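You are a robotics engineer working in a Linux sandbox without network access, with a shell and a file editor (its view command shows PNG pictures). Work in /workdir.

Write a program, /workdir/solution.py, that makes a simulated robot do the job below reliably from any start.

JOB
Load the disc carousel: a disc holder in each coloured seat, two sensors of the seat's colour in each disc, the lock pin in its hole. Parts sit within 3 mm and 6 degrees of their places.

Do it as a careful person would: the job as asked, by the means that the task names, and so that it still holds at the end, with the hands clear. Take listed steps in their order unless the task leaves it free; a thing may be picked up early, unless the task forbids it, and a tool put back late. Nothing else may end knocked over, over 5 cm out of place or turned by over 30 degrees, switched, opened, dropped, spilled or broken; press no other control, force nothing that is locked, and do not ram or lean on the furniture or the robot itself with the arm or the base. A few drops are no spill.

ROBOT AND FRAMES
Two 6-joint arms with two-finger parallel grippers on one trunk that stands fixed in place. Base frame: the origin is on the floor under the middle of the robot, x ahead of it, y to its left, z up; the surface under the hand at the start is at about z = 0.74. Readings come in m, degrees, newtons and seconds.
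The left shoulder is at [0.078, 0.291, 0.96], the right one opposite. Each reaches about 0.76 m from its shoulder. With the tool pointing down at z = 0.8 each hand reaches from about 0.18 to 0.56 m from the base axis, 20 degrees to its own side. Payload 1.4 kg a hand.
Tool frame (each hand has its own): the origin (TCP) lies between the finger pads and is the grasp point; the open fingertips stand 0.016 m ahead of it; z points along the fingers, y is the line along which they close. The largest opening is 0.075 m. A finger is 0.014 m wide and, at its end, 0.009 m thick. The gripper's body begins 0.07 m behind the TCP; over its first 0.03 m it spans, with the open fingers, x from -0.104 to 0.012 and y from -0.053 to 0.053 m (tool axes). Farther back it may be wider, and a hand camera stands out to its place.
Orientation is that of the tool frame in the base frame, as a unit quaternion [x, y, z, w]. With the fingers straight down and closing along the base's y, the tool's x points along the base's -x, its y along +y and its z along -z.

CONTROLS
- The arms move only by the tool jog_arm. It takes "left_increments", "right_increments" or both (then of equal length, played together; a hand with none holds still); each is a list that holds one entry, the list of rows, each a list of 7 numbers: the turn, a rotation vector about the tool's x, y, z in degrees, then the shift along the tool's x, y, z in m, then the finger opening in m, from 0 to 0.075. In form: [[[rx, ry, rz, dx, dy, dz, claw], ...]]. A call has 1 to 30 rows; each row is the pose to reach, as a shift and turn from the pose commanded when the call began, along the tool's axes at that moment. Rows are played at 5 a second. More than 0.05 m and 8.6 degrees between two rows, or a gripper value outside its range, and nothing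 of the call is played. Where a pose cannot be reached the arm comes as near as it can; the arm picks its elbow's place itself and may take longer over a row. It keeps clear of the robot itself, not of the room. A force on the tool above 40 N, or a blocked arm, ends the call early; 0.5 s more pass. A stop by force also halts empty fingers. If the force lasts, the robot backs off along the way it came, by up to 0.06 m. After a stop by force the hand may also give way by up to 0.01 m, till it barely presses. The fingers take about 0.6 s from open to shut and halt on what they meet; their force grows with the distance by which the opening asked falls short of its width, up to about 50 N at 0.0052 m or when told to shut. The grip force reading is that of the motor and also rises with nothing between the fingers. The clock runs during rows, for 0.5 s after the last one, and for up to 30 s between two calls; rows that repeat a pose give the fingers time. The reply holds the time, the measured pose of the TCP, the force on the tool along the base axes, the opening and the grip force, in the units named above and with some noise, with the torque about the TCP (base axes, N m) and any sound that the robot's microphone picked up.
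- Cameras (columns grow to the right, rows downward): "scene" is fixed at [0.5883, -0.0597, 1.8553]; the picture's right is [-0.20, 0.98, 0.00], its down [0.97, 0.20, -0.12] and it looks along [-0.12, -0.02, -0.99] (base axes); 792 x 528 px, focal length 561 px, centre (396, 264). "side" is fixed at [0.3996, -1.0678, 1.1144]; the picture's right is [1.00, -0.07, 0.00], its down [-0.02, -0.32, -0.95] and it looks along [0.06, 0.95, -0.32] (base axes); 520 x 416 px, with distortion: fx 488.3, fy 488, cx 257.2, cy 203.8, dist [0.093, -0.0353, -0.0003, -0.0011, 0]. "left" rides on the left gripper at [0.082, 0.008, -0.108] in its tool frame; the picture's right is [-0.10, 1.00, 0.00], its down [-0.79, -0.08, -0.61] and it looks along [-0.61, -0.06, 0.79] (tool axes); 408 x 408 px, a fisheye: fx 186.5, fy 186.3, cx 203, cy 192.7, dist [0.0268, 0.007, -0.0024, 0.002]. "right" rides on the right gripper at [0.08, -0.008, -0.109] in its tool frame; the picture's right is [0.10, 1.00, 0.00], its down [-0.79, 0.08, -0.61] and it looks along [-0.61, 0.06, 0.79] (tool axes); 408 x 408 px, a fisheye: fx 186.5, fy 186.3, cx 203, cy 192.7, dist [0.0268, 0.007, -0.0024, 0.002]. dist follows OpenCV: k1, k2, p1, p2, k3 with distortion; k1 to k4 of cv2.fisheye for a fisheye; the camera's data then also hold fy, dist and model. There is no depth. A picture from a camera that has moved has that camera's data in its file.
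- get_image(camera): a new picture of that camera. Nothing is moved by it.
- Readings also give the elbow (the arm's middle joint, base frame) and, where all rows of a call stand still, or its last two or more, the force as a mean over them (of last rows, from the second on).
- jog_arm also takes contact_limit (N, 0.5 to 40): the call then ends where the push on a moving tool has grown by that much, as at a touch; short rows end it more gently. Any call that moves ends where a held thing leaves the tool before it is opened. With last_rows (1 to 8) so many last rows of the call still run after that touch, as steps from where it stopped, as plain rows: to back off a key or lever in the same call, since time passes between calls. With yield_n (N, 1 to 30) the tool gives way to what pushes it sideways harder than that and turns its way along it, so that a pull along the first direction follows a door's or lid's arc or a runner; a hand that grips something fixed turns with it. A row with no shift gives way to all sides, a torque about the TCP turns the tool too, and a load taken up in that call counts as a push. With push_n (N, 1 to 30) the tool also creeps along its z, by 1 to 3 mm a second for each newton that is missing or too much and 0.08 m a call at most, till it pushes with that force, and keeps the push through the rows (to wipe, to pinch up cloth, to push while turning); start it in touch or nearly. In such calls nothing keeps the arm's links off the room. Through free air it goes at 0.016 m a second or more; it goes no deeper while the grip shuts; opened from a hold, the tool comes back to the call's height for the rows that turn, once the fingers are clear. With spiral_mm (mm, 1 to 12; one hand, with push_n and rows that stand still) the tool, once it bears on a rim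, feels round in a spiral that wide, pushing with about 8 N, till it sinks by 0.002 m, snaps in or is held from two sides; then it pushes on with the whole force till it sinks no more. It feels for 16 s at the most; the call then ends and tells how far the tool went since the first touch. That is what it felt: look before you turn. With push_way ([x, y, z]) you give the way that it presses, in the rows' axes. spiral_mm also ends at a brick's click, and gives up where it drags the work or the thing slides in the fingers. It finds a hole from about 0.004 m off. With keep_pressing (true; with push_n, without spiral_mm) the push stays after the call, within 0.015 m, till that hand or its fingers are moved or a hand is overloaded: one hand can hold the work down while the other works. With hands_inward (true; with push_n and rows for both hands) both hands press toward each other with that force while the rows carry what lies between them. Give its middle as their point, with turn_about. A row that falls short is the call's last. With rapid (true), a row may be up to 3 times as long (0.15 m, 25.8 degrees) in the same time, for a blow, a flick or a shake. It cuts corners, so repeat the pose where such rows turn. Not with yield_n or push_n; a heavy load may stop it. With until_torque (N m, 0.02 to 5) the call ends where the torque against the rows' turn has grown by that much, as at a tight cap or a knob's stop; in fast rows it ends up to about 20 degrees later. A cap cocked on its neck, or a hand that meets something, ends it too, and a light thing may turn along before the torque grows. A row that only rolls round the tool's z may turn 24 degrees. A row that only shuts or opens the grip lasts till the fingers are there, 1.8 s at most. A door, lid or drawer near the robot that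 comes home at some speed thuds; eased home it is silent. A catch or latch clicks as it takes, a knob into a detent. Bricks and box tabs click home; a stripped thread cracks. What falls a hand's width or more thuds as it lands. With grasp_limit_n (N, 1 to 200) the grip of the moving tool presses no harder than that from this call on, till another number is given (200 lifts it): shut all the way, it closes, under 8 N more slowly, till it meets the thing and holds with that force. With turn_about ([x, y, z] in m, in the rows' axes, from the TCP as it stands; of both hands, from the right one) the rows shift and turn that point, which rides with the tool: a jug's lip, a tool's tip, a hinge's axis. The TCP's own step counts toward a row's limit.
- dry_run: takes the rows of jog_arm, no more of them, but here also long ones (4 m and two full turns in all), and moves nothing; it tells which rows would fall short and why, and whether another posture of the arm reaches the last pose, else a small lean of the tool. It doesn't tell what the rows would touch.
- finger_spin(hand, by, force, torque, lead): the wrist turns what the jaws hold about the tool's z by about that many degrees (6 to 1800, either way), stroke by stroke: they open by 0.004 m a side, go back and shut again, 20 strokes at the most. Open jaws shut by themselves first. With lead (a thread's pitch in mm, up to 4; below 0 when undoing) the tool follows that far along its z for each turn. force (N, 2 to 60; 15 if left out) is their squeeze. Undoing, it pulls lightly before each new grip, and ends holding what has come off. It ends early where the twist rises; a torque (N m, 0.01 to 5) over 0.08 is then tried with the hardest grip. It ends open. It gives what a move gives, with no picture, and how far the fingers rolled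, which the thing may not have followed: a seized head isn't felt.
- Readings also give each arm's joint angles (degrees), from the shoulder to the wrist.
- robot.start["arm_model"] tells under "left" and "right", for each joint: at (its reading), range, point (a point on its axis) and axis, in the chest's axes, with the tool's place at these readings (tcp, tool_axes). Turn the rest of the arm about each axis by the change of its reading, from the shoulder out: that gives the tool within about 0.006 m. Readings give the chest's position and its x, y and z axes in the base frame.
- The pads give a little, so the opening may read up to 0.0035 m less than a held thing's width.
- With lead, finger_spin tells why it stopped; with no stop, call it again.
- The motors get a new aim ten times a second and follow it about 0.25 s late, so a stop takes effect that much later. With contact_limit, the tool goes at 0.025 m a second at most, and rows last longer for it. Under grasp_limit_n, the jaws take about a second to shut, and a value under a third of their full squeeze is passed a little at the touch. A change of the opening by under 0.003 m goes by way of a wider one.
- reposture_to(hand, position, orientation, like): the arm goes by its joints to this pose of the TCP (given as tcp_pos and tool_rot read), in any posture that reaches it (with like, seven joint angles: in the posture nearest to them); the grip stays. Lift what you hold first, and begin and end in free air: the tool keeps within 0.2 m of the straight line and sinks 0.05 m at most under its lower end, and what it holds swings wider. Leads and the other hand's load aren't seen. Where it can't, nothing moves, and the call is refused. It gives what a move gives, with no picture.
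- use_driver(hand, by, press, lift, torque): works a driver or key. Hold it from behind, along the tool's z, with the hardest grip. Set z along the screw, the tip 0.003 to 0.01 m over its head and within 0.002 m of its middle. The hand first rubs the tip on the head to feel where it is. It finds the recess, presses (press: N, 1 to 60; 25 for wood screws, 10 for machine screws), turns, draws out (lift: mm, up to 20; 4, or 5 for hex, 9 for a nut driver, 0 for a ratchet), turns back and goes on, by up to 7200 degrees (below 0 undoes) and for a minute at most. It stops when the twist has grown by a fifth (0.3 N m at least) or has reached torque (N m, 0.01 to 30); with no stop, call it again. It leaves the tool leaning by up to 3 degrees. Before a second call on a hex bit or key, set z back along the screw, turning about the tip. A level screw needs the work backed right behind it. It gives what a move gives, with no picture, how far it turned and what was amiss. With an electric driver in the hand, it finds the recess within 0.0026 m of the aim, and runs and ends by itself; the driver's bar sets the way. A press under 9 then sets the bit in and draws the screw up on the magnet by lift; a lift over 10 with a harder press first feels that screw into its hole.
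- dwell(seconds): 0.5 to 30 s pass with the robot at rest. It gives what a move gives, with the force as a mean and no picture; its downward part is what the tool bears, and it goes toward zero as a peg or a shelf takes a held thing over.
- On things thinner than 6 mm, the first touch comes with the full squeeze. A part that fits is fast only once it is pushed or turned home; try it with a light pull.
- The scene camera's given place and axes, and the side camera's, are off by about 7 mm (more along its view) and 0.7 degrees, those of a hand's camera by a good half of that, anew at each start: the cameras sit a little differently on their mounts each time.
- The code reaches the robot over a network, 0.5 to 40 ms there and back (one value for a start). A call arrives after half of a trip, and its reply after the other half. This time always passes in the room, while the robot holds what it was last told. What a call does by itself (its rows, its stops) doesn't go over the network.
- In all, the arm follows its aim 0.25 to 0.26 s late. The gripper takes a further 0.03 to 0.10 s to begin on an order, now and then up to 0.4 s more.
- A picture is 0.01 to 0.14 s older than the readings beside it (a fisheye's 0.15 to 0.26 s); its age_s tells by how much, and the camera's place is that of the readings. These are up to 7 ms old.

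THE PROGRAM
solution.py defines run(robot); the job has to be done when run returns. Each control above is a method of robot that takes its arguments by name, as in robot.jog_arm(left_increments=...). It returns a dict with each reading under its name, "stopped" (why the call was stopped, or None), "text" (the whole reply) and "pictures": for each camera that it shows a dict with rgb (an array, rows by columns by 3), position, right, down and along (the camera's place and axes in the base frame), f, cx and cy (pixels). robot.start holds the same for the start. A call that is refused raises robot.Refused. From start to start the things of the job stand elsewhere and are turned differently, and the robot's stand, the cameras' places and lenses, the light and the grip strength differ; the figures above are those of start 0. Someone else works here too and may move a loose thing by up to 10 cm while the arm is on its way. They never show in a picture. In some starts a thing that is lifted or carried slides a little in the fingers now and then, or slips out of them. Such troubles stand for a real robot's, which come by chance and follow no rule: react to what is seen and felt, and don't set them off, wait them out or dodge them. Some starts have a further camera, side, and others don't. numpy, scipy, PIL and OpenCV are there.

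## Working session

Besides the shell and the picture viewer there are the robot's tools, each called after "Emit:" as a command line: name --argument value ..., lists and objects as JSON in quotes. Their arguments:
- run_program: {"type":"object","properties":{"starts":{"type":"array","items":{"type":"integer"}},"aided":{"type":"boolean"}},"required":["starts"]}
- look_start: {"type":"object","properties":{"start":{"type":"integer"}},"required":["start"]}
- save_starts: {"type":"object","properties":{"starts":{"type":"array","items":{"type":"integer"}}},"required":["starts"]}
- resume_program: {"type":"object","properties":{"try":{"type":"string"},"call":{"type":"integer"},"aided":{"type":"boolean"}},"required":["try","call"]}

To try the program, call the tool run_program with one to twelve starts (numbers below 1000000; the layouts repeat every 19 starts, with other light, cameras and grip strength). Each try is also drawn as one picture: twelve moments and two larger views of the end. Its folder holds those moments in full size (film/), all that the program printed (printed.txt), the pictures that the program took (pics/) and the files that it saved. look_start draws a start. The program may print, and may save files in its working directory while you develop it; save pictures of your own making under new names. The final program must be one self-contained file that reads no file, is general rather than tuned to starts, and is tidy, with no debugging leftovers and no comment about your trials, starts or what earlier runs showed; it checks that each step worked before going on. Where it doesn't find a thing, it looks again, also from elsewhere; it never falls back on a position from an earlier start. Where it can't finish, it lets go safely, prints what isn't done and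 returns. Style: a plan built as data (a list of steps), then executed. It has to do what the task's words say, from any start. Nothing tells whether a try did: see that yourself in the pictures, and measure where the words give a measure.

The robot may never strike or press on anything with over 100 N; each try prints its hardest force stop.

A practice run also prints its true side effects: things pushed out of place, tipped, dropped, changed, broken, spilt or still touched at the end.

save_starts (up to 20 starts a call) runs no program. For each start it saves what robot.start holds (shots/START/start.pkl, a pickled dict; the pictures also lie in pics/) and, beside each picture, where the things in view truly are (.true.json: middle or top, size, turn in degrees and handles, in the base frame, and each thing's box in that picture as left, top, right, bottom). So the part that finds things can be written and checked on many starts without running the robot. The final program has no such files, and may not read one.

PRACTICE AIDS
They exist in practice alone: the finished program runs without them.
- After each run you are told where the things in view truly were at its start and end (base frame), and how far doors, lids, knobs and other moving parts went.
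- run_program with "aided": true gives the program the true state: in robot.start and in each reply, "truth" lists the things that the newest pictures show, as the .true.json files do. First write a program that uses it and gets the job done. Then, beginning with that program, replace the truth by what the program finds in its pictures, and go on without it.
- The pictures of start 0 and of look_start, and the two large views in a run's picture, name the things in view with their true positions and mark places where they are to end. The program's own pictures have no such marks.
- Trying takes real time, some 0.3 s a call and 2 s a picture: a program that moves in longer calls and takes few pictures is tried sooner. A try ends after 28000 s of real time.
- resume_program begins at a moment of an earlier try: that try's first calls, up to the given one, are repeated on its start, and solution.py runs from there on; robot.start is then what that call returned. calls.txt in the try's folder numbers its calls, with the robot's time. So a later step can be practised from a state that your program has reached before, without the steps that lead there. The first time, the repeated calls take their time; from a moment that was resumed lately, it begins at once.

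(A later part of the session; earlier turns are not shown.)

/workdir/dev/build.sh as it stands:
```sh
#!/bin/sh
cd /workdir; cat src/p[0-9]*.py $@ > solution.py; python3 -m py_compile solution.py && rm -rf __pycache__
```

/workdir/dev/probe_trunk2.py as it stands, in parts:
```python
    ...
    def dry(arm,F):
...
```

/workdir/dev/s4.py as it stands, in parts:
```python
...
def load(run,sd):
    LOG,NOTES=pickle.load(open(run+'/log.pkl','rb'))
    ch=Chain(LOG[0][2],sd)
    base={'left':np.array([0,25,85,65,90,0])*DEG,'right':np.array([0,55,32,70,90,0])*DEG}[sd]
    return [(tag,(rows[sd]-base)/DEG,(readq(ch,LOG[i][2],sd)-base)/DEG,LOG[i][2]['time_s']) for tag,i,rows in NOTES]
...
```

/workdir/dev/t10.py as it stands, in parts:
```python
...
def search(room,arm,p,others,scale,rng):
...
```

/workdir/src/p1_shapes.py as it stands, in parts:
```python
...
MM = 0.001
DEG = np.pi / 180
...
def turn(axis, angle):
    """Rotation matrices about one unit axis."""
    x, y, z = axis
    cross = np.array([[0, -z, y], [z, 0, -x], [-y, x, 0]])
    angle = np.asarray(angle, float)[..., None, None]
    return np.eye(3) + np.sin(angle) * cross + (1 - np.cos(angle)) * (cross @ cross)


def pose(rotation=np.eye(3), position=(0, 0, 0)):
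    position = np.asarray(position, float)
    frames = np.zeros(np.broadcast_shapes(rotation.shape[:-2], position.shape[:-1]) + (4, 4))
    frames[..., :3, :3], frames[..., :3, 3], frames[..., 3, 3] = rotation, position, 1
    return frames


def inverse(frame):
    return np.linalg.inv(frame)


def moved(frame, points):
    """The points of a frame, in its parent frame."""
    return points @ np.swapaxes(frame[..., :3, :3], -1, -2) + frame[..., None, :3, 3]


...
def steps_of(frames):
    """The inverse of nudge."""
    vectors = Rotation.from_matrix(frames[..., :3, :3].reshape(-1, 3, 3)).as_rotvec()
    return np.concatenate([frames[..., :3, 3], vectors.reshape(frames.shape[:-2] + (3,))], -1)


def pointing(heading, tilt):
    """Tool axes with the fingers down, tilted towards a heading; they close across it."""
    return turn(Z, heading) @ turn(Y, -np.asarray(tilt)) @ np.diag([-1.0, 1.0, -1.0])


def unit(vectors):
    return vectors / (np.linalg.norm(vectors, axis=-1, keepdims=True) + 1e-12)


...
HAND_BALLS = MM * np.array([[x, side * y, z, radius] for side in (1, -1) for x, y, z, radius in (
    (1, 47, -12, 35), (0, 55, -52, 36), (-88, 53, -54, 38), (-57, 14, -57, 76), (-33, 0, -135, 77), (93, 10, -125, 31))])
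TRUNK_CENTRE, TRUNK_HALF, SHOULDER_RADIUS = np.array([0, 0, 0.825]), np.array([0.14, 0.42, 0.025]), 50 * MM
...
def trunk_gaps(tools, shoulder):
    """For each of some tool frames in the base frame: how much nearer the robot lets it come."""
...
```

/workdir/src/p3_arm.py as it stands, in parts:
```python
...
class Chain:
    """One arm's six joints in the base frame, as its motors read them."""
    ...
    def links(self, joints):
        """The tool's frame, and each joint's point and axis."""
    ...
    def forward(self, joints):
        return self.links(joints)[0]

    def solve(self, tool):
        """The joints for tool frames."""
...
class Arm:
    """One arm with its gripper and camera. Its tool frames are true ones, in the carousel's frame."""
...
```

Emit:
run_program --starts '[35,23]' --aided true

```text
start 35: the program ran to its end; ended at 21 s after 1415 calls; force stops 0; side effects: none; picture: runs/034_start35/film.png
truly, at the start (base frame, m): disc holder middle [0.277, 0.177, 0.75], turned -124.0 degrees; green-top sensor middle [0.198, -0.27, 0.758], turned -135.0 degrees; green-top sensor middle [0.395, -0.432, 0.758], turned -178.0 degrees; disc holder middle [0.392, 0.162, 0.75], turned 51.0 degrees; blue-top sensor middle [0.588, -0.354, 0.758], turned -150.0 degrees; blue-top sensor middle [0.372, -0.269, 0.758], turned 150.0 degrees; disc holder middle [0.208, 0.011, 0.75], turned 42.0 degrees; purple-top sensor middle [0.441, -0.5, 0.758], turned -145.0 degrees; purple-top sensor middle [0.508, -0.555, 0.758], turned -104.0 degrees; disc holder middle [0.44, 0.056, 0.75], turned 1.0 degrees; red-top sensor middle [0.188, -0.511, 0.758], turned 97.0 degrees; red-top sensor middle [0.284, -0.341, 0.758], turned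 37.0 degrees; disc holder middle [0.288, 0.312, 0.75], turned -3.0 degrees; yellow-top sensor middle [0.171, -0.384, 0.758], turned 64.0 degrees; yellow-top sensor middle [0.434, -0.292, 0.758], turned 13.0 degrees; lock pin middle [0.276, -0.604, 0.763], turned 55.0 degrees
truly, at the end (base frame, m): disc holder middle [0.277, 0.177, 0.75], turned -124.0 degrees; green-top sensor middle [0.198, -0.27, 0.758], turned -135.0 degrees; green-top sensor middle [0.395, -0.432, 0.758], turned -178.0 degrees; disc holder middle [0.392, 0.162, 0.75], turned 51.0 degrees; blue-top sensor middle [0.588, -0.354, 0.758], turned -150.0 degrees; blue-top sensor middle [0.372, -0.269, 0.758], turned 150.0 degrees; disc holder middle [0.208, 0.011, 0.75], turned 42.0 degrees; purple-top sensor middle [0.441, -0.5, 0.758], turned -145.0 degrees; purple-top sensor middle [0.508, -0.555, 0.758], turned -104.0 degrees; disc holder middle [0.44, 0.056, 0.75], turned 1.0 degrees; red-top sensor middle [0.188, -0.511, 0.758], turned 97.0 degrees; red-top sensor middle [0.284, -0.341, 0.758], turned 37.0 degrees; disc holder middle [0.288, 0.312, 0.75], turned -3.0 degrees; yellow-top sensor middle [0.171, -0.384, 0.758], turned 64.0 degrees; yellow-top sensor middle [0.434, -0.292, 0.758], turned 13.0 degrees; lock pin middle [0.276, -0.604, 0.763], turned 55.0 degrees
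520
real 500 in calls 0 calls 1

start 23: the program ran to its end; ended at 22 s after 1379 calls; force stops 0; side effects: none; picture: runs/034_start23/film.png
truly, at the start (base frame, m): disc holder middle [0.535, -0.109, 0.75], turned 72.0 degrees; green-top sensor middle [0.257, -0.601, 0.758], turned -77.0 degrees; green-top sensor middle [0.46, -0.454, 0.758], turned -81.0 degrees; disc holder middle [0.49, 0.143, 0.75], turned 91.0 degrees; blue-top sensor middle [0.253, -0.283, 0.758], turned -77.0 degrees; blue-top sensor middle [0.444, -0.51, 0.758], turned 53.0 degrees; disc holder middle [0.255, 0.26, 0.75], turned -27.0 degrees; purple-top sensor middle [0.442, -0.596, 0.758], turned 71.0 degrees; purple-top sensor middle [0.476, -0.301, 0.758], turned -152.0 degrees; disc holder middle [0.4, 0.093, 0.75], turned -66.0 degrees; red-top sensor middle [0.537, -0.373, 0.758], turned 53.0 degrees; red-top sensor middle [0.512, -0.477, 0.758], turned -64.0 degrees; disc holder middle [0.53, 0.039, 0.75], turned -127.0 degrees; yellow-top sensor middle [0.209, -0.457, 0.758], turned -125.0 degrees; yellow-top sensor middle [0.216, -0.158, 0.758], turned -79.0 degrees; lock pin middle [0.536, -0.27, 0.763], turned -166.0 degrees
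truly, at the end (base frame, m): disc holder middle [0.535, -0.109, 0.75], turned 72.0 degrees; green-top sensor middle [0.257, -0.601, 0.758], turned -77.0 degrees; green-top sensor middle [0.46, -0.454, 0.758], turned -81.0 degrees; disc holder middle [0.49, 0.143, 0.75], turned 91.0 degrees; blue-top sensor middle [0.253, -0.283, 0.758], turned -77.0 degrees; blue-top sensor middle [0.444, -0.51, 0.758], turned 53.0 degrees; disc holder middle [0.255, 0.26, 0.75], turned -27.0 degrees; purple-top sensor middle [0.442, -0.596, 0.758], turned 71.0 degrees; purple-top sensor middle [0.476, -0.301, 0.758], turned -152.0 degrees; disc holder middle [0.4, 0.093, 0.75], turned -66.0 degrees; red-top sensor middle [0.537, -0.373, 0.758], turned 53.0 degrees; red-top sensor middle [0.512, -0.477, 0.758], turned -64.0 degrees; disc holder middle [0.53, 0.039, 0.75], turned -127.0 degrees; yellow-top sensor middle [0.209, -0.457, 0.758], turned -125.0 degrees; yellow-top sensor middle [0.216, -0.158, 0.758], turned -79.0 degrees; lock pin middle [0.536, -0.27, 0.763], turned -166.0 degrees
519
real 501 in calls 0 calls 1
```

```bash
cd /workdir && export OMP_NUM_THREADS=1 OPENBLAS_NUM_THREADS=1 && cat > dev/k2.py <<'E'
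from lib import *
from scipy.optimize import least_squares
T=[];SH=[];Q=[];FREE=[];FSH=[]
for s in (35,23):
    out,start=pickle.load(open(f'runs/034_start{s}/dry.pkl','rb'))
    ch={x:Chain(start,x) for x in('left','right')}
    for side,F,b in out:
        FREE+=list(F);FSH+=[ch[side].points[1]]*len(F)
        if b is not None: T.append(b);SH.append(ch[side].points[1]);Q.append(ch[side].solve(b))
T,SH,Q,FREE,FSH=map(np.array,(T,SH,Q,FREE,FSH))
if __name__=='__main__':
    print(len(T),SH[0],SH[1])
    g=np.array([trunk_gaps(t,s) for t,s in zip(T,SH)])*1000
    print(np.percentile(g,[0,1,5,25,50,75,90,95,99,100]).round(1))
    for k in np.argsort(g)[list(range(0,40,6))+list(range(-130,0,4))]:
        print(round(g[k]),(T[k,:3,3]*1000).round().astype(int).tolist(),T[k,:3,2].round(2),T[k,:3,0].round(2),(Q[k]/DEG).round().astype(int).tolist())
E
python3 dev/k2.py
```

```text
901 [0.0801 0.2999 0.9601] [ 0.0801 -0.3001  0.9601]
[-49.8 -41.9 -29.5 -17.   -4.7  -1.8   1.2   2.8   8.3  17.5]
-50 [171, -176, 924] [ 0.18  0.61 -0.77] [-0.34 -0.7  -0.63] [29, -49, 150, 48, 63, -30]
-45 [205, -228, 860] [ 0.21 -0.04 -0.98] [-0.62 -0.77 -0.1 ] [40, -17, 147, 42, 100, -12]
-40 [247, 257, 879] [ 0.49 -0.12 -0.86] [-0.71  0.51 -0.48] [18, -36, 155, 31, 92, -15]
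-37 [210, -252, 824] [ 0.1  -0.1  -0.99] [-0.74 -0.67 -0.01] [30, -6, 149, 35, 98, -13]
-35 [222, -272, 866] [ 0.56  0.36 -0.75] [-0.63 -0.4  -0.66] [-8, -54, 166, 34, 65, -32]
-33 [205, 297, 909] [ 0.63 -0.31 -0.71] [-0.6  0.4 -0.7] [-25, -63, 157, 54, 57, -47]
-32 [180, -321, 898] [-0.13 -0.13 -0.98] [-0.03 -0.99  0.13] [17, -22, 143, 68, 95, -71]
0 [230, 384, 782] [ 0.06 -0.55 -0.83] [-0.37  0.76 -0.53] [-39, 17, 139, 44, 62, -111]
0 [222, 56, 836] [-0.01 -0.61 -0.79] [ 0.04  0.79 -0.61] [48, -2, 146, 6, 65, -38]
0 [193, -113, 876] [ 0.37  0.53 -0.76] [-0.41 -0.64 -0.65] [55, -34, 159, 15, 89, -2]
0 [242, 418, 847] [ 0.29 -0.32 -0.9 ] [ 0.44 -0.79  0.42] [-61, 9, 137, 43, 66, 57]
0 [273, -260, 796] [ 0.41 -0.38 -0.83] [-0.45  0.71 -0.54] [23, -5, 159, 10, 121, 74]
1 [220, -304, 797] [ 0.32  0.04 -0.95] [-0.84 -0.45 -0.3 ] [4, -18, 165, 14, 89, -23]
1 [203, -198, 871] [ 0.13 -0.08 -0.99] [-0.48  0.87 -0.14] [29, -22, 147, 51, 98, 89]
1 [230, -78, 832] [ 0.17 -0.16 -0.97] [-0.16  0.97 -0.19] [69, 35, 92, 40, 96, -11]
1 [221, 370, 827] [ 0.09 -0.01 -1.  ] [-0.46  0.88 -0.05] [-11, -14, 153, 35, 89, -73]
1 [257, 340, 757] [ 0.1  -0.32 -0.94] [-0.9  -0.44  0.06] [-27, 23, 140, 20, 71, -1]
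1 [220, 466, 827] [ 0.24 -0.14 -0.96] [ 0.55 -0.8   0.25] [-67, 9, 138, 35, 74, 58]
1 [212, 532, 777] [ 0.1   0.45 -0.89] [-0.19 -0.87 -0.46] [-54, 10, 149, -4, 101, 22]
2 [216, -528, 818] [ 0.18 -0.64 -0.75] [-0.12  0.74 -0.66] [-50, -6, 159, -13, 106, 24]
2 [268, 470, 820] [ 0.39  0.55 -0.74] [-0.41 -0.61 -0.68] [-33, -8, 162, -14, 105, 17]
2 [234, -515, 769] [ 0.26 -0.53 -0.81] [-0.21  0.79 -0.58] [-49, 11, 159, -25, 98, 21]
2 [243, 410, 824] [ 0.27 -0.45 -0.85] [ 0.33 -0.79  0.52] [-61, 20, 134, 43, 63, 49]
2 [224, -203, 827] [ 0.14  0.3  -0.94] [-0.43 -0.84 -0.33] [28, -14, 154, 25, 79, -33]
2 [254, -295, 768] [ 0.08 -0.37 -0.93] [-0.69  0.65 -0.32] [10, 11, 148, 20, 112, 55]
2 [236, -77, 781] [-0.33 -0.61 -0.72] [ 0.45  0.57 -0.69] [55, 33, 117, 7, 52, -63]
3 [206, -381, 866] [-0.03 -0.22 -0.97] [ 0.71  0.68 -0.18] [-32, -28, 151, 52, 102, 103]
3 [101, 166, 902] [-0.05  0.   -1.  ] [ 0.82  0.57 -0.04] [85, -24, 141, 63, 87, -60]
3 [107, -20, 882] [ 0.11 -0.23 -0.97] [-0.78  0.58 -0.23] [78, 9, 117, 39, 94, 41]
3 [240, 484, 770] [ 0.17  0.44 -0.88] [-0.38 -0.8  -0.47] [-41, 9, 154, -9, 103, 21]
4 [207, 2, 873] [-0.08 -0.57 -0.82] [ 0.1   0.81 -0.57] [57, 2, 131, 19, 68, -35]
4 [210, 6, 868] [-0.08 -0.64 -0.76] [-0.05  0.77 -0.64] [53, 1, 135, 12, 63, -28]
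5 [205, 186, 871] [-0.03 -0.09 -1.  ] [-0.47  0.88 -0.07] [39, -7, 136, 49, 85, -23]
5 [233, 258, 839] [ 0.49  0.32 -0.81] [-0.81 -0.18 -0.56] [35, -22, 158, 28, 123, 46]
6 [138, -42, 876] [ 0.11  0.2  -0.97] [-0.71 -0.66 -0.22] [70, 0, 128, 39, 92, 27]
7 [127, -59, 879] [ 0.19  0.49 -0.85] [-0.47 -0.72 -0.51] [74, -20, 147, 21, 92, 14]
8 [200, 327, 865] [-0.11 -0.04 -0.99] [-0.72  0.69  0.05] [-1, -9, 141, 54, 88, -45]
8 [168, 332, 926] [ 0.02 -0.09 -1.  ] [-0.78 -0.63  0.04] [-29, -25, 137, 69, 85, 10]
11 [191, 416, 820] [ 0.41 -0.01 -0.91] [-0.89 -0.22 -0.39] [-51, -17, 158, 24, 71, -36]
15 [105, 204, 902] [-0.09  0.26 -0.96] [-0.5   0.82  0.27] [65, -8, 135, 69, 92, 6]
```

```bash
cd /workdir && export OMP_NUM_THREADS=1 OPENBLAS_NUM_THREADS=1 && cat > dev/k3.py <<'E'
from k2 import *
ch=Chain(start,'right')
a,b=np.array([-20,10,122,77,101,-18.]),np.array([-20,24,130,56,101,-18.]);P=np.linspace(a,b,8)
for name,d,row in [('asis',[0]*6,8),('q0-30',[-30,0,0,0,0,0],7),('q0-15',[-15,0,0,0,0,0],8),('q0+15',[15,0,0,0,0,0],0),('q0+30',[30,0,0,0,0,0],0),('q0+50',[50,0,0,0,0,0],8)]+[(f'q5{x}',[0,0,0,0,0,x],8) for x in(-60,-30,30,60)]+[('q4-20',[0,0,0,0,-20,0],0),('q4-10',[0,0,0,0,-10,0],11),('q4+10',[0,0,0,0,10,0],8)]:
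    F=ch.forward(np.radians(P+d));print(name,row-4,(trunk_gaps(F,ch.points[1])*1000).round(),(F[:,0,3]*1000).round(),(F[:,2,3]*1000).round())
E
python3 dev/k3.py
```

```text
asis 4 [27. 34. 29. 20. 12.  6.  3.  1.] [174. 176. 177. 177. 176. 175. 174. 172.] [916. 902. 889. 876. 863. 850. 837. 825.]
q0-30 3 [ 30.  21.  12.   1. -11. -24. -34. -35.] [114. 115. 116. 116. 116. 115. 114. 112.] [916. 902. 889. 876. 863. 850. 837. 825.]
q0-15 4 [ 30.  33.  21.  10.  -0.  -8. -12. -13.] [147. 148. 149. 149. 149. 148. 147. 145.] [916. 902. 889. 876. 863. 850. 837. 825.]
q0+15 -4 [26. 33. 34. 26. 18. 13. 10.  8.] [193. 195. 196. 196. 196. 195. 193. 191.] [916. 902. 889. 876. 863. 850. 837. 825.]
q0+30 -4 [26. 33. 33. 24. 17. 12.  9.  6.] [203. 205. 206. 206. 206. 205. 203. 201.] [916. 902. 889. 876. 863. 850. 837. 825.]
q0+50 4 [29. 35. 23. 13.  4. -3. -6. -9.] [202. 203. 204. 204. 204. 203. 202. 200.] [916. 902. 889. 876. 863. 850. 837. 825.]
q5-60 4 [ 45.  42.  30.  18.   7.  -2. -10. -13.] [194. 195. 196. 196. 196. 195. 193. 191.] [905. 891. 878. 865. 852. 839. 826. 813.]
q5-30 4 [ 28.  33.  29.  18.   7.  -3. -10. -13.] [179. 181. 182. 182. 182. 181. 179. 177.] [913. 899. 886. 873. 860. 847. 834. 822.]
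q530 4 [ 50.  42.  30.  18.   8.  -2.  -9. -12.] [179. 180. 181. 181. 181. 180. 178. 176.] [912. 899. 886. 873. 860. 847. 834. 822.]
q560 4 [ 29.  34.  30.  18.   7.  -3. -10. -14.] [192. 194. 195. 195. 195. 193. 192. 190.] [904. 891. 877. 864. 851. 838. 826. 813.]
q4-20 -4 [39. 32. 25. 20. 16. 15. 13. 11.] [191. 193. 194. 194. 193. 192. 191. 189.] [911. 897. 884. 871. 858. 845. 832. 820.]
q4-10 7 [30. 34. 25. 17. 12.  9.  8.  6.] [181. 183. 184. 184. 184. 183. 181. 179.] [911. 898. 884. 871. 858. 845. 833. 820.]
q4+10 4 [33. 37. 26. 16.  6. -1. -5. -7.] [169. 171. 172. 172. 172. 171. 169. 167.] [925. 911. 898. 885. 872. 859. 846. 834.]
```

```bash
cd /workdir && export OMP_NUM_THREADS=1 OPENBLAS_NUM_THREADS=1 && cat > dev/k4.py <<'E'
from k2 import *
ch=Chain(start,'right')
a,b=np.array([-20,10,122,77,101,-18.]),np.array([-20,24,130,56,101,-18.])
ex=[]
for d,k in [([0]*6,3.4),([-30,0,0,0,0,0],2.6),([50,0,0,0,0,0],3.25),([0,0,0,0,10,0],3.25),([0,0,0,0,-10,0],6.4)]+[([0,0,0,0,0,x],3.5) for x in(-60,-30,30,60)]:
    ex.append(ch.forward(np.radians(a+(b-a)*k/7+d)))
print([round(trunk_gaps(t,ch.points[1])*1000) for t in ex])
for t in ex:
    c=moved(t,HAND_BALLS[:,:3]);bb=np.abs(c-TRUNK_CENTRE)-TRUNK_HALF;pl=np.linalg.norm(np.maximum(bb,0),axis=-1)+np.minimum(bb.max(-1),0)-HAND_BALLS[:,3]
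    print((pl*1000).round(), (ch.links(ch.solve(t))[1][2:]*1000).round().tolist())
print(ch.links(ch.UPRIGHT)[1],ch.links(ch.UPRIGHT)[0])
E
python3 dev/k4.py
```

```text
[17, 7, 10, 13, 7, 13, 12, 13, 12]
[ 17.  54. 103.  45. 103. 146.  21.  59. 106.  46. 103. 146.] [[151.0, -333.0, 1213.0], [335.0, -400.0, 1054.0], [333.0, -399.0, 970.0], [282.0, -388.0, 960.0]]
[  7.  44.  61.   7.  80. 155.  39.  73.  86.  16.  80. 156.] [[117.0, -368.0, 1215.0], [248.0, -524.0, 1065.0], [247.0, -522.0, 981.0], [208.0, -487.0, 970.0]]
[ 10.  41.  53.  35.  97. 153.  75. 105. 134.  55.  97. 157.] [[142.0, -253.0, 1213.0], [313.0, -154.0, 1056.0], [312.0, -155.0, 972.0], [270.0, -186.0, 962.0]]
[ 13.  50.  92.  42. 105. 155.  42.  78. 112.  46. 105. 158.] [[149.0, -333.0, 1213.0], [335.0, -400.0, 1056.0], [333.0, -399.0, 972.0], [281.0, -394.0, 963.0]]
[ 13.  39. 109.  42.  78. 102.   7.  27. 102.  40.  78.  99.] [[175.0, -342.0, 1203.0], [332.0, -399.0, 1015.0], [330.0, -398.0, 931.0], [281.0, -381.0, 920.0]]
[ 13.  52.  60.  34. 104. 151.  67.  96. 122.  49. 104. 156.] [[151.0, -333.0, 1212.0], [335.0, -400.0, 1053.0], [333.0, -399.0, 969.0], [282.0, -388.0, 958.0]]
[ 12.  51.  79.  39. 103. 143.  42.  76. 120.  49. 103. 144.] [[151.0, -333.0, 1212.0], [335.0, -400.0, 1053.0], [333.0, -399.0, 969.0], [282.0, -388.0, 958.0]]
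[ 33.  66. 119.  49. 102. 136.  13.  52.  87.  40. 102. 139.] [[151.0, -333.0, 1212.0], [335.0, -400.0, 1053.0], [333.0, -399.0, 969.0], [282.0, -388.0, 958.0]]
[ 60.  89. 123.  49. 104. 128.  12.  52.  67.  34. 104. 128.] [[151.0, -333.0, 1212.0], [335.0, -400.0, 1053.0], [333.0, -399.0, 969.0], [282.0, -388.0, 958.0]]
[[ 0.06   -0.3     0.9191]
 [ 0.08   -0.3     0.96  ]
 [ 0.08   -0.3     1.224 ]
 [ 0.325  -0.2999  1.284 ]
 [ 0.3645 -0.2999  1.21  ]
 [ 0.325  -0.3     1.1747]] [[-1.      0.     -0.0001  0.281 ]
 [ 0.      1.      0.     -0.3   ]
 [ 0.0001  0.     -1.      1.0437]
 [ 0.      0.      0.      1.    ]]
```

```bash
cd /workdir && export OMP_NUM_THREADS=1 OPENBLAS_NUM_THREADS=1 && cat > dev/k5.py <<'E'
from k2 import *
ch=Chain(start,'right')
a,b=np.array([-20,10,122,77,101,-18.]),np.array([-20,24,130,56,101,-18.])
ex=[]
for d,k in [([0]*6,3.4),([-30,0,0,0,0,0],2.6),([50,0,0,0,0,0],3.25),([0,0,0,0,10,0],3.25),([0,0,0,0,-10,0],6.4)]+[([0,0,0,0,0,x],3.5) for x in(-60,-30,30,60)]:
    ex.append(ch.forward(np.radians(a+(b-a)*k/7+d)))
def each(T,SH):
    c=moved(T,HAND_BALLS[:,:3]);bb=np.abs(c-TRUNK_CENTRE)-TRUNK_HALF;pl=np.linalg.norm(np.maximum(bb,0),axis=-1)+np.minimum(bb.max(-1),0)-HAND_BALLS[:,3]
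    j=np.linalg.norm(c-SH[:,None],axis=-1)-0.05-HAND_BALLS[:,3]
    return np.c_[pl,j]*1000
G=each(T,SH);k=G.argmin(1);g=G.min(1)
for b in range(6):
  for o in (0,1):
    m=(k%6==b)&(k//12==o)
    if m.any(): print(b,o,m.sum(),np.percentile(g[m],[0,10,50,90,100]).round())
m=(k%6==0)&(k<12)
for i in np.flatnonzero(m)[np.argsort(T[m,0,2])][::3]: print(round(g[i]),(T[i,:3,3]*1000).round().astype(int).tolist(),T[i,:3,2].round(2),(Q[i]/DEG).round().astype(int).tolist())
E
python3 dev/k5.py
```

```text
0 0 181 [-8. -6. -3.  3. 13.]
0 1 5 [-27. -18.   8.  13.  14.]
1 0 169 [-9. -5. -3. -0. 11.]
1 1 47 [-40. -33. -26. -14.   3.]
2 0 43 [-7. -5. -4.  1.  2.]
3 0 47 [-29. -12.  -2.   3.  18.]
3 1 11 [-29. -29. -27. -13.   3.]
4 0 2 [-1. -1. -0.  0.  0.]
4 1 27 [-37. -35. -24.  -8.   1.]
5 0 132 [-20. -13.  -4.   3.   8.]
5 1 237 [-50. -30. -20.  -4.  15.]
-1 [201, -123, 855] [-0.35  0.48 -0.8 ] [18, 13, 136, 43, 55, 53]
-5 [210, 174, 802] [-0.26 -0.57 -0.78] [0, 23, 146, 30, 55, 62]
-5 [194, -242, 803] [-0.22  0.28 -0.93] [-3, 12, 145, 37, 74, 28]
-4 [213, -185, 804] [-0.2   0.1  -0.97] [35, 12, 137, 38, 79, -38]
-3 [171, -111, 835] [-0.18  0.21 -0.96] [40, 6, 138, 37, 74, 38]
-3 [205, -111, 806] [-0.17  0.11 -0.98] [34, 13, 138, 34, 79, 82]
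-6 [207, 364, 846] [-0.16  0.21 -0.96] [3, -3, 145, 48, 102, -58]
-4 [200, 362, 784] [-0.15  0.01 -0.99] [-9, 10, 148, 31, 92, -49]
-4 [201, 199, 807] [-0.14  0.04 -0.99] [35, 12, 137, 39, 87, -6]
-5 [212, 210, 834] [-0.13  0.15 -0.98] [39, 10, 133, 49, 92, -29]
-4 [212, -40, 826] [-0.12  0.27 -0.95] [53, 18, 121, 33, 75, -12]
-2 [152, -454, 818] [-0.11 -0.09 -0.99] [-46, 3, 144, 34, 98, -20]
-2 [207, 196, 815] [-0.1   0.01 -0.99] [35, 8, 138, 39, 87, -12]
-5 [214, -185, 830] [-0.09  0.22 -0.97] [33, -2, 142, 37, 76, -38]
-1 [213, -145, 818] [-0.08 -0.08 -0.99] [47, 16, 127, 43, 90, -9]
-7 [170, -117, 784] [-0.07  0.15 -0.99] [44, 12, 144, 21, 81, 42]
-4 [133, -476, 789] [-0.06 -0.09 -0.99] [-59, 8, 146, 24, 96, -17]
-5 [215, -431, 842] [-0.05 -0.33 -0.94] [-36, -10, 146, 35, 107, 53]
-6 [184, 23, 820] [-0.04 -0.07 -1.  ] [56, 18, 123, 37, 86, 73]
-6 [186, -143, 848] [-0.03 -0.17 -0.98] [49, 10, 127, 51, 95, 30]
0 [210, -375, 865] [-0.02 -0.25 -0.97] [-27, -22, 148, 49, 104, 73]
-4 [217, -190, 833] [-0.01  0.15 -0.99] [37, -5, 144, 36, 83, -40]
-2 [217, 87, 825] [-0.   -0.49 -0.87] [44, 1, 144, 14, 69, -20]
0 [204, -111, 863] [ 0.    0.07 -1.  ] [52, 6, 126, 45, 88, -7]
-5 [217, -321, 838] [ 0.01 -0.11 -0.99] [14, -14, 152, 42, 96, -72]
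-5 [206, 170, 851] [ 0.02  0.07 -1.  ] [46, 3, 133, 46, 94, -6]
6 [205, -80, 871] [ 0.04  0.39 -0.92] [52, -5, 135, 30, 78, -16]
-6 [195, -50, 836] [ 0.05  0.37 -0.93] [52, 4, 136, 20, 79, 20]
-1 [203, -79, 863] [ 0.06  0.17 -0.98] [56, 4, 127, 39, 88, -2]
-7 [214, -260, 852] [ 0.08  0.2  -0.98] [-13, -20, 154, 44, 78, 69]
-3 [212, 111, 833] [ 0.09 -0.07 -0.99] [53, 8, 131, 35, 92, -2]
5 [203, -186, 877] [ 0.09  0.07 -0.99] [53, -19, 144, 48, 92, -65]
-1 [207, 393, 871] [ 0.09 -0.28 -0.96] [-54, 1, 135, 54, 76, 33]
-7 [210, -55, 852] [ 0.11 -0.36 -0.93] [66, 21, 110, 27, 87, -3]
6 [138, -42, 876] [ 0.11  0.2  -0.97] [70, 0, 128, 39, 92, 27]
-3 [197, 82, 863] [ 0.12 -0.01 -0.99] [59, 8, 123, 45, 96, 17]
-4 [176, -66, 854] [ 0.13 -0.   -0.99] [59, 5, 128, 43, 96, 67]
0 [191, -10, 879] [ 0.13 -0.62 -0.78] [65, -3, 138, 7, 82, -15]
-1 [207, 444, 823] [ 0.15 -0.27 -0.95] [-46, 3, 139, 44, 73, -88]
-3 [220, -48, 837] [ 0.16 -0.31 -0.94] [68, 23, 111, 26, 92, -15]
3 [190, -470, 861] [ 0.19  0.15 -0.97] [-74, 0, 137, 49, 77, 77]
-8 [206, -22, 859] [ 0.19 -0.03 -0.98] [69, 27, 99, 49, 100, 9]
-1 [207, 136, 836] [ 0.2  -0.05 -0.98] [51, -1, 140, 32, 97, 10]
-6 [136, -479, 857] [ 0.21 -0.26 -0.94] [-64, -22, 151, 32, 86, -29]
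-3 [211, -63, 847] [ 0.22 -0.32 -0.92] [68, 22, 110, 26, 95, 14]
-3 [216, 204, 847] [ 0.22 -0.44 -0.87] [23, -29, 159, 27, 71, -37]
-2 [210, 204, 843] [ 0.24  0.33 -0.91] [41, -10, 146, 47, 114, 88]
-2 [191, 128, 868] [ 0.26 -0.08 -0.96] [56, -9, 139, 38, 100, 21]
-3 [219, -84, 855] [ 0.27 -0.65 -0.71] [69, 14, 129, -8, 91, -9]
1 [173, 393, 885] [ 0.28 -0.5  -0.82] [-60, 0, 133, 66, 60, -55]
-1 [196, 43, 878] [ 0.29 -0.59 -0.75] [63, -16, 150, 5, 89, -7]
-3 [220, -67, 857] [ 0.31 -0.03 -0.95] [74, 35, 87, 50, 107, -8]
-2 [200, -68, 879] [ 0.32 -0.54 -0.78] [73, 9, 125, 8, 99, -3]
-6 [175, -170, 849] [ 0.34 -0.05 -0.94] [55, -18, 150, 39, 108, 51]
-1 [200, 111, 883] [ 0.35 -0.11 -0.93] [65, -8, 136, 38, 106, -4]
-2 [215, 89, 854] [ 0.39 -0.36 -0.84] [59, -13, 149, 12, 99, 1]
-4 [212, -40, 860] [ 0.42 -0.37 -0.83] [72, 12, 123, 14, 107, 11]
-6 [168, -150, 860] [ 0.43  0.05 -0.9 ] [62, -25, 152, 37, 111, 59]
1 [165, 152, 871] [ 0.49  0.14 -0.86] [70, -17, 145, 49, 121, 77]
-2 [176, -65, 867] [ 0.52 -0.33 -0.79] [78, 14, 119, 63, 126, 104]
-7 [182, -399, 855] [ 0.54  0.16 -0.83] [-60, -29, 156, 44, 57, -72]
```

```bash
cd /workdir && cat > dev/probe_trunk3.py <<'E'
def _run(robot):
    import re
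    arms=[Arm(robot,s) for s in ('left','right')]
    rng=np.random.default_rng(int(abs(robot.start['left_tcp_pos'][0])*1e4));out=[]
    t0=time.time()
    def dry(arm,F):
        ch=arm.chain
        top=ch.solve(F[0]);mid=top.copy();mid[1]-=15*DEG
        path=np.concatenate([ch.forward(np.linspace(arm.command,mid,5)[1:]),F])
        steps=steps_of(inverse(ch.forward(arm.command))@path)
        try: r=robot.r.dry_run(**{arm.side+'_increments':[np.c_[steps[:,3:]/DEG,steps[:,:3],np.full(len(path),0.03)].tolist()]})
        except robot.Refused as e: return None
        m=re.search(r'\(row (\d+): (.*?); short by ([\d.]+) m',r['text'])
        if not m: return len(F)
        return int(m[1])-5 if 'body' in m[2] else None
    while len(out)<900 and time.time()-t0<300:
        arm=arms[len(out)%2];ch=arm.chain
        y=arm.outward*rng.uniform(0.0,0.5);x=rng.uniform(0.15,0.225);z=rng.uniform(0.755,0.9)
        A=pointing(rng.uniform(-90,90)*DEG*rng.choice([0.3,1]),rng.uniform(-45,0)*DEG)@turn(X,rng.normal()*6*DEG)
        way=[Z,X,unit(X+Z)][rng.integers(3)]
        def line(ts): return pose(A,np.array([x,y,z])+ts[:,None]*way)
        xs=np.linspace(0.1,-0.02,25);F=line(xs);q=ch.solve(F)
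        ok=(np.minimum(q-ch.limits[:,0],ch.limits[:,1]-q).min(1)>2*DEG)&(q[:,2]>25*DEG)&(F[:,2,3]>0.75)
        g=trunk_gaps(F,ch.points[1])
        st=np.flatnonzero(ok&(g>0.022))
        if not len(st): continue
        a=st[0];b=a
        while b+1<25 and ok[b+1]: b+=1
        if g[a:b+1].min()>0.01: continue
        k=dry(arm,F[a:b+1])
        if k is None or k<1: continue
        if k>b-a: out.append((arm.side,F[a:b+1],None));continue
        out.append((arm.side,F[a:a+k],line(xs[a+k:a+k+1]+0.0025)[0]))
    pickle.dump((out,robot.start),open('dry.pkl','wb'));print(len(out))
E
sh dev/build.sh dev/wrap.py dev/probe_trunk3.py
```

```text
(no output)
```

Emit:
run_program --starts '[35,23]' --aided true

```text
start 35: the program ran to its end; ended at 15 s after 914 calls; force stops 0; side effects: none; picture: runs/035_start35/film.png
truly, at the start (base frame, m): disc holder middle [0.277, 0.177, 0.75], turned -124.0 degrees; green-top sensor middle [0.198, -0.27, 0.758], turned -135.0 degrees; green-top sensor middle [0.395, -0.432, 0.758], turned -178.0 degrees; disc holder middle [0.392, 0.162, 0.75], turned 51.0 degrees; blue-top sensor middle [0.588, -0.354, 0.758], turned -150.0 degrees; blue-top sensor middle [0.372, -0.269, 0.758], turned 150.0 degrees; disc holder middle [0.208, 0.011, 0.75], turned 42.0 degrees; purple-top sensor middle [0.441, -0.5, 0.758], turned -145.0 degrees; purple-top sensor middle [0.508, -0.555, 0.758], turned -104.0 degrees; disc holder middle [0.44, 0.056, 0.75], turned 1.0 degrees; red-top sensor middle [0.188, -0.511, 0.758], turned 97.0 degrees; red-top sensor middle [0.284, -0.341, 0.758], turned 37.0 degrees; disc holder middle [0.288, 0.312, 0.75], turned -3.0 degrees; yellow-top sensor middle [0.171, -0.384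, 0.758], turned 64.0 degrees; yellow-top sensor middle [0.434, -0.292, 0.758], turned 13.0 degrees; lock pin middle [0.276, -0.604, 0.763], turned 55.0 degrees
truly, at the end (base frame, m): disc holder middle [0.277, 0.177, 0.75], turned -124.0 degrees; green-top sensor middle [0.198, -0.27, 0.758], turned -135.0 degrees; green-top sensor middle [0.395, -0.432, 0.758], turned -178.0 degrees; disc holder middle [0.392, 0.162, 0.75], turned 51.0 degrees; blue-top sensor middle [0.588, -0.354, 0.758], turned -150.0 degrees; blue-top sensor middle [0.372, -0.269, 0.758], turned 150.0 degrees; disc holder middle [0.208, 0.011, 0.75], turned 42.0 degrees; purple-top sensor middle [0.441, -0.5, 0.758], turned -145.0 degrees; purple-top sensor middle [0.508, -0.555, 0.758], turned -104.0 degrees; disc holder middle [0.44, 0.056, 0.75], turned 1.0 degrees; red-top sensor middle [0.188, -0.511, 0.758], turned 97.0 degrees; red-top sensor middle [0.284, -0.341, 0.758], turned 37.0 degrees; disc holder middle [0.288, 0.312, 0.75], turned -3.0 degrees; yellow-top sensor middle [0.171, -0.384, 0.758], turned 64.0 degrees; yellow-top sensor middle [0.434, -0.292, 0.758], turned 13.0 degrees; lock pin middle [0.276, -0.604, 0.763], turned 55.0 degrees
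900
real 276 in calls 0 calls 1

start 23: the program ran to its end; ended at 16 s after 939 calls; force stops 0; side effects: none; picture: runs/035_start23/film.png
truly, at the start (base frame, m): disc holder middle [0.535, -0.109, 0.75], turned 72.0 degrees; green-top sensor middle [0.257, -0.601, 0.758], turned -77.0 degrees; green-top sensor middle [0.46, -0.454, 0.758], turned -81.0 degrees; disc holder middle [0.49, 0.143, 0.75], turned 91.0 degrees; blue-top sensor middle [0.253, -0.283, 0.758], turned -77.0 degrees; blue-top sensor middle [0.444, -0.51, 0.758], turned 53.0 degrees; disc holder middle [0.255, 0.26, 0.75], turned -27.0 degrees; purple-top sensor middle [0.442, -0.596, 0.758], turned 71.0 degrees; purple-top sensor middle [0.476, -0.301, 0.758], turned -152.0 degrees; disc holder middle [0.4, 0.093, 0.75], turned -66.0 degrees; red-top sensor middle [0.537, -0.373, 0.758], turned 53.0 degrees; red-top sensor middle [0.512, -0.477, 0.758], turned -64.0 degrees; disc holder middle [0.53, 0.039, 0.75], turned -127.0 degrees; yellow-top sensor middle [0.209, -0.457, 0.758], turned -125.0 degrees; yellow-top sensor middle [0.216, -0.158, 0.758], turned -79.0 degrees; lock pin middle [0.536, -0.27, 0.763], turned -166.0 degrees
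truly, at the end (base frame, m): disc holder middle [0.535, -0.109, 0.75], turned 72.0 degrees; green-top sensor middle [0.257, -0.601, 0.758], turned -77.0 degrees; green-top sensor middle [0.46, -0.454, 0.758], turned -81.0 degrees; disc holder middle [0.49, 0.143, 0.75], turned 91.0 degrees; blue-top sensor middle [0.253, -0.283, 0.758], turned -77.0 degrees; blue-top sensor middle [0.444, -0.51, 0.758], turned 53.0 degrees; disc holder middle [0.255, 0.26, 0.75], turned -27.0 degrees; purple-top sensor middle [0.442, -0.596, 0.758], turned 71.0 degrees; purple-top sensor middle [0.476, -0.301, 0.758], turned -152.0 degrees; disc holder middle [0.4, 0.093, 0.75], turned -66.0 degrees; red-top sensor middle [0.537, -0.373, 0.758], turned 53.0 degrees; red-top sensor middle [0.512, -0.477, 0.758], turned -64.0 degrees; disc holder middle [0.53, 0.039, 0.75], turned -127.0 degrees; yellow-top sensor middle [0.209, -0.457, 0.758], turned -125.0 degrees; yellow-top sensor middle [0.216, -0.158, 0.758], turned -79.0 degrees; lock pin middle [0.536, -0.27, 0.763], turned -166.0 degrees
897
real 300 in calls 0 calls 1
```

```bash
cd /workdir && export OMP_NUM_THREADS=1 OPENBLAS_NUM_THREADS=1 && cat > dev/k6.py <<'E'
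from lib import *
from scipy.optimize import least_squares
T=[];SH=[];Q=[];FREE=[];FSH=[];NEW=[]
for r in ('034','035'):
 for s in (35,23):
    out,start=pickle.load(open(f'runs/{r}_start{s}/dry.pkl','rb'))
    ch={x:Chain(start,x) for x in('left','right')}
    for side,F,b in out:
        if b is None: FREE+=list(F[::2]);FSH+=[ch[side].points[1]]*len(F[::2])
        if b is not None: T.append(b);SH.append(ch[side].points[1]);Q.append(ch[side].solve(b));NEW.append(r=='035')
T,SH,Q,FREE,FSH,NEW=map(np.array,(T,SH,Q,FREE,FSH,NEW))
def G(p,T,SH):
    s=p[4:].reshape(-1,4)*MM;P=np.concatenate([s[:,:3],s[:,:3]*(1,-1,1)]);R=np.r_[s[:,3],s[:,3]];W=moved(T,P)
    d=np.stack([W[...,0]-0.14,np.abs(W[...,1])-p[0]*MM,np.maximum(W[...,2]-p[1]*MM,p[2]*MM-W[...,2])],-1)
    pl=np.linalg.norm(np.maximum(d,0),axis=-1)+np.minimum(d.max(-1),0)
    return (np.minimum(pl,np.linalg.norm(W-SH[:,None],axis=-1)-p[3]*MM)-R)*1000
p0=np.r_[420,850,800,50,(HAND_BALLS[:6]*1000).ravel()]
pc=[0,1,5,25,50,75,90,95,99,100]
g=G(p0,T,SH).min(1);print(NEW.sum(),np.percentile(g[NEW],pc).round(1))
use=Q[:,1]>-8*DEG;print(use.sum())
for extra in ([],[0,40,5,25],[0,40,5,25,-44,20,-100,60]):
    q0=np.r_[p0,extra]
    r=least_squares(lambda p:np.r_[G(p,T[use],SH[use]).min(1),np.minimum(G(p,FREE,FSH).min(1),0)*0.5,(p-q0)/20],q0,loss='soft_l1',f_scale=3)
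    g=G(r.x,T,SH);f=g.min(1);print(np.percentile(f[use&NEW],pc).round(1),np.percentile(f[use&~NEW],pc).round(1),np.percentile(f[~use],pc).round(1),r.x[:4].round(),r.x[4:].reshape(-1,4).round().astype(int).tolist(),np.bincount(g.argmin(1)%(g.shape[1]//2)))
for k in np.argsort(f)[-20:]: print(round(f[k]),(T[k,:3,3]*1000).round().astype(int).tolist(),T[k,:3,2].round(2),T[k,:3,0].round(2),(Q[k]/DEG).round().astype(int).tolist())
E
python3 dev/k6.py
```

```text
1425 [-30.9 -27.4 -15.1  -3.4   0.5   6.4  10.1  11.7  14.5  18.6]
1838
[-12.   -6.9  -4.   -1.6   0.    1.5   2.9   3.8   7.5  16.4] [-17.5  -9.7  -6.3  -1.5   0.1   2.6   5.6   7.7  12.6  25. ] [-28.5 -24.9 -15.9  -3.7   0.4   4.2  11.1  15.4  20.7  31.7] [421. 846. 800.  30.] [[8, 48, 17, 20], [-1, 54, -44, 34], [-77, 38, -58, 51], [-8, 41, -11, 40], [-28, -5, -121, 79], [84, 6, -119, 35]] [902 402 109 468  46 399]
[-10.8  -6.9  -3.9  -1.5   0.    1.4   3.    4.    7.3  16.4] [-17.7  -9.3  -6.1  -1.5   0.    2.5   5.    7.2  12.6  25.5] [-29.1 -25.  -13.2  -3.4   0.2   4.   10.6  15.2  20.7  32. ] [420. 846. 800.  30.] [[-6, 42, -9, 39], [1, 55, -44, 32], [-83, 43, -58, 45], [-34, 27, -44, 60], [-33, 0, -136, 77], [83, 6, -119, 35], [9, 48, 17, 20]] [455 397  71  87  22 411 883]
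[-10.8  -6.9  -3.9  -1.5   0.    1.4   3.    4.    7.3  16.4] [-17.7  -9.3  -6.1  -1.5   0.    2.5   5.    7.2  12.6  25.5] [-29.1 -25.  -13.3  -3.5   0.2   4.   10.6  15.2  20.7  32. ] [420. 846. 800.  30.] [[-6, 42, -9, 39], [1, 55, -44, 32], [-83, 43, -58, 45], [-34, 27, -44, 60], [-34, 0, -135, 77], [83, 6, -119, 35], [9, 48, 17, 20], [-44, 20, -100, 60]] [456 397  70  86  21 411 883   2]
17 [117, -439, 897] [-0.04 -0.01 -1.  ] [-0.32  0.95  0.  ] [-66, -14, 136, 58, 92, 5]
17 [147, 338, 927] [-0.19 -0.   -0.98] [-0.96 -0.18  0.19] [-16, -19, 135, 74, 93, -5]
18 [128, 423, 895] [-0.04 -0.07 -1.  ] [-0.45 -0.89  0.08] [-61, -12, 136, 60, 90, 1]
18 [101, 166, 902] [-0.05  0.   -1.  ] [ 0.82  0.57 -0.04] [85, -24, 141, 63, 87, -60]
19 [110, 80, 925] [ 0.14 -0.62 -0.78] [-0.26  0.73 -0.63] [76, -38, 148, 30, 89, 5]
20 [174, 263, 906] [-0.1   0.15 -0.98] [-0.86  0.49  0.16] [26, -13, 136, 66, 95, -3]
20 [110, 515, 891] [ 0.18  0.65 -0.74] [-0.22 -0.71 -0.67] [-78, -41, 159, 20, 88, -3]
20 [121, -401, 897] [ 0.02  0.41 -0.91] [0.13 0.9  0.41] [-76, 1, 132, 70, 83, 20]
20 [120, -479, 818] [ 0.11 -0.28 -0.95] [-0.09  0.95 -0.29] [-75, -13, 155, 20, 88, 9]
21 [170, 358, 923] [-0.06  0.12 -0.99] [-0.96 -0.29  0.02] [-18, -21, 135, 67, 98, -1]
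21 [164, 248, 901] [-0.21  0.07 -0.98] [-0.89  0.4   0.22] [24, -9, 135, 67, 88, 0]
21 [174, -333, 905] [-0.19 -0.05 -0.98] [-0.94  0.31  0.17] [-12, -12, 135, 67, 95, 6]
21 [105, 204, 902] [-0.09  0.26 -0.96] [-0.5   0.82  0.27] [65, -8, 135, 69, 92, 6]
21 [122, -417, 915] [-0.17 -0.07 -0.98] [-0.6   0.8   0.05] [-50, -17, 135, 65, 100, 3]
22 [167, 289, 904] [-0.23  0.02 -0.97] [-0.97  0.07  0.23] [5, -10, 136, 68, 90, 1]
24 [168, 332, 926] [ 0.02 -0.09 -1.  ] [-0.78 -0.63  0.04] [-29, -25, 137, 69, 85, 10]
25 [166, 34, 924] [ 0.58  0.22 -0.78] [0.76 0.2  0.62] [94, 20, 110, 69, 124, -63]
25 [107, -412, 912] [ 0.4   0.24 -0.89] [0.47 0.78 0.42] [-102, -7, 137, 70, 70, 18]
32 [162, -338, 937] [ 0.01  0.04 -1.  ] [-0.9   0.45  0.01] [-25, -26, 135, 72, 87, 2]
32 [154, -349, 926] [-0.14  0.01 -0.99] [-0.92  0.37  0.13] [-23, -19, 134, 72, 93, -1]
```

```bash
cd /workdir && export OMP_NUM_THREADS=1 OPENBLAS_NUM_THREADS=1 && cat > dev/k7.py <<'E'
from lib import *
from scipy.optimize import least_squares
T=[];SH=[];Q=[];FREE=[];FSH=[];NEW=[]
for r in ('034','035'):
 for s in (35,23):
    out,start=pickle.load(open(f'runs/{r}_start{s}/dry.pkl','rb'))
    ch={x:Chain(start,x) for x in('left','right')}
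    for side,F,b in out:
        c=ch[side]
        if b is None: FREE+=list(F[::2]);FSH+=list(c.links(c.solve(F[::2]))[1][:,:3])
        if b is not None: T.append(b);Q.append(c.solve(b));SH.append(c.links(Q[-1])[1][:3]);NEW.append(r=='035')
T,SH,Q,FREE,FSH,NEW=map(np.array,(T,SH,Q,FREE,FSH,NEW))
def G(p,T,SH):
    s=p[5:].reshape(-1,4)*MM;P=np.concatenate([s[:,:3],s[:,:3]*(1,-1,1)]);R=np.r_[s[:,3],s[:,3]];W=moved(T,P)
    d=np.stack([W[...,0]-0.14,np.abs(W[...,1])-p[0]*MM,np.maximum(W[...,2]-p[1]*MM,p[2]*MM-W[...,2])],-1)
    pl=np.linalg.norm(np.maximum(d,0),axis=-1)+np.minimum(d.max(-1),0)
    a,u=SH[:,1:2],(SH[:,2]-SH[:,1])[:,None];t=np.clip(((W-a)*u).sum(-1)/(u*u).sum(-1),0,1)
    up=np.linalg.norm(W-a-t[...,None]*u,axis=-1)-p[3]*MM
    return (np.minimum(pl,up)-R)*1000
pc=[0,1,5,25,50,75,90,95,99,100]
use=Q[:,1]>-25*DEG;print(use.sum())
for balls in ([[9, 48, 17, 20],[-6, 42, -9, 39], [1, 55, -44, 32], [-83, 43, -58, 45], [-34, 27, -44, 60], [-33, 0, -136, 77], [83, 6, -119, 35]],[[9, 48, 17, 20],[-6, 42, -9, 39], [1, 55, -44, 32], [-83, 43, -58, 45], [-33, 0, -136, 77], [83, 6, -119, 35]]):
    q0=np.r_[420,846,800,35,0,np.ravel(balls)]
    r=least_squares(lambda p:np.r_[G(p,T[use],SH[use]).min(1),np.minimum(G(p,FREE,FSH).min(1),0)*0.5,(p-q0)/10],q0,loss='soft_l1',f_scale=3)
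    g=G(r.x,T,SH);f=g.min(1);print(np.percentile(f[use&NEW],pc).round(1),np.percentile(f[use&~NEW],pc).round(1),np.percentile(f[~use],pc).round(1),r.x[:5].round(),r.x[5:].reshape(-1,4).round().astype(int).tolist(),np.bincount(g.argmin(1)%(g.shape[1]//2)))
for k in np.argsort(f)[-12:]: print(round(f[k]),(T[k,:3,3]*1000).round().astype(int).tolist(),T[k,:3,2].round(2),T[k,:3,0].round(2),(Q[k]/DEG).round().astype(int).tolist())
E
python3 dev/k7.py; cat dev/lay.py; grep -n "trunk_gaps\|SHOULDER_RADIUS\|TRUNK" src/*.py | cut -c1-170
```

```text
2135
[-10.7  -7.6  -4.5  -1.5   0.1   1.5   3.    4.    5.8  11.4] [-18.  -12.   -7.2  -1.6   0.    2.1   5.    6.9  12.5  26.2] [-18.3 -15.2 -13.   -2.7   0.8   3.8   5.8   7.5   9.8  11.2] [420. 847. 800.  25.  -0.] [[9, 49, 16, 19], [-5, 42, -10, 38], [1, 55, -45, 32], [-83, 45, -59, 44], [-34, 26, -46, 61], [-33, 0, -137, 77], [81, 4, -126, 38]] [868 439 404  68  92  16 439]
[-11.9  -7.9  -4.5  -1.6   0.1   1.6   3.    3.9   5.9  11.6] [-18.2 -12.   -7.4  -1.5   0.1   2.3   5.4   7.3  13.3  22.3] [-19.  -18.1 -14.5  -4.1   0.6   3.5   5.4   6.3   8.6  11. ] [421. 847. 800.  25.   0.] [[9, 48, 16, 19], [-7, 42, -12, 39], [-2, 52, -46, 36], [-76, 37, -60, 52], [-30, 0, -124, 81], [81, 4, -126, 38]] [875 448 429 109  29 436]
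12 [231, -380, 816] [ 0.39 -0.06 -0.92] [-0.82  0.44 -0.38] [-33, -17, 159, 15, 80, -4]
12 [101, 166, 902] [-0.05  0.   -1.  ] [ 0.82  0.57 -0.04] [85, -24, 141, 63, 87, -60]
12 [107, -412, 912] [ 0.4   0.24 -0.89] [0.47 0.78 0.42] [-102, -7, 137, 70, 70, 18]
13 [100, 130, 892] [ 0.23  0.33 -0.92] [0.49 0.77 0.4 ] [94, 10, 123, 68, 102, -26]
13 [155, 3, 906] [ 0.53  0.1  -0.84] [0.79 0.31 0.53] [95, 21, 109, 60, 121, -63]
14 [191, 416, 820] [ 0.41 -0.01 -0.91] [-0.89 -0.22 -0.39] [-51, -17, 158, 24, 71, -36]
14 [136, -200, 899] [ 0.28 -0.39 -0.88] [ 0.45 -0.76  0.47] [87, -2, 137, 68, 107, -31]
15 [230, -224, 814] [ 0.37  0.05 -0.93] [-0.93  0.01 -0.37] [25, -18, 160, 16, 96, 23]
15 [250, -259, 826] [ 0.45 -0.05 -0.89] [-0.89 -0.03 -0.45] [18, -21, 160, 16, 101, 15]
18 [117, -508, 828] [ 0.01 -0.46 -0.89] [-0.28  0.85 -0.45] [-68, -16, 157, 13, 99, 3]
20 [121, -401, 897] [ 0.02  0.41 -0.91] [0.13 0.9  0.41] [-76, 1, 132, 70, 83, 20]
22 [166, 34, 924] [ 0.58  0.22 -0.78] [0.76 0.2  0.62] [94, 20, 110, 69, 124, -63]
from lib import *
import types
CC=pickle.load(open('tmp/car2.pkl','rb'))
def layout(s):
    st=pickle.load(open(f'shots/{s}/start.pkl','rb'))
    C,(by,bx)=CC[s];C=standing(np.round((C[0,3]-0.03)/0.05)*0.05+0.03,np.round((C[1,3]-0.03)/0.05)*0.05+0.03,0.74)
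    bx=np.where(bx<0.155,0.5,bx)
    robot=types.SimpleNamespace(start=st)
    arms=[Arm(robot,sd) for sd in ('left','right')]
    for a in arms: a.model.carousel=C
    room=Planner(arms,(by,bx))
    P=truth(s)
    for p in P:
        p.frame=inverse(C)@p.frame@standing(0,0,0,-90*DEG if p.colour=='black' else 90*DEG)
        if p.colour=='black': p.frame=p.frame@standing(0.002,0)
    return C,arms,room,P
src/p1_shapes.py:253:TRUNK_CENTRE, TRUNK_HALF, SHOULDER_RADIUS = np.array([0, 0, 0.825]), np.array([0.14, 0.42, 0.025]), 50 * MM
src/p1_shapes.py:255:TRUNK, TRUNK_TOP = Section(163, 437), 0.859
src/p1_shapes.py:256:TRUNK_TILES = [box_points((x - 40, y, 859), (x, y + 25, 859), (2, 2, 1)) for x in (92, 132, 172) for y in range(-450, 450, 25)]
src/p1_shapes.py:259:def trunk_gaps(tools, shoulder):
src/p1_shapes.py:262:    beyond = np.abs(centres - TRUNK_CENTRE) - TRUNK_HALF
src/p1_shapes.py:264:    joint = np.linalg.norm(centres - shoulder, axis=-1) - SHOULDER_RADIUS
src/p3_arm.py:390:        view.hidden |= view.cover(moved(self.base, np.array(TRUNK_TILES)))
src/p4_plan.py:145:                         trunk_gaps(arm.chain.forward(arm.reach(tools)[0]), arm.chain.points[1]) - 5 * MM])
src/p4_plan.py:165:        sight, trunk = np.linspace(arm.mount[:3, 3], PAD, 14)[:9], Obstacle(TRUNK, arm.base, TRUNK_TOP - TABLE_HEIGHT)
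```

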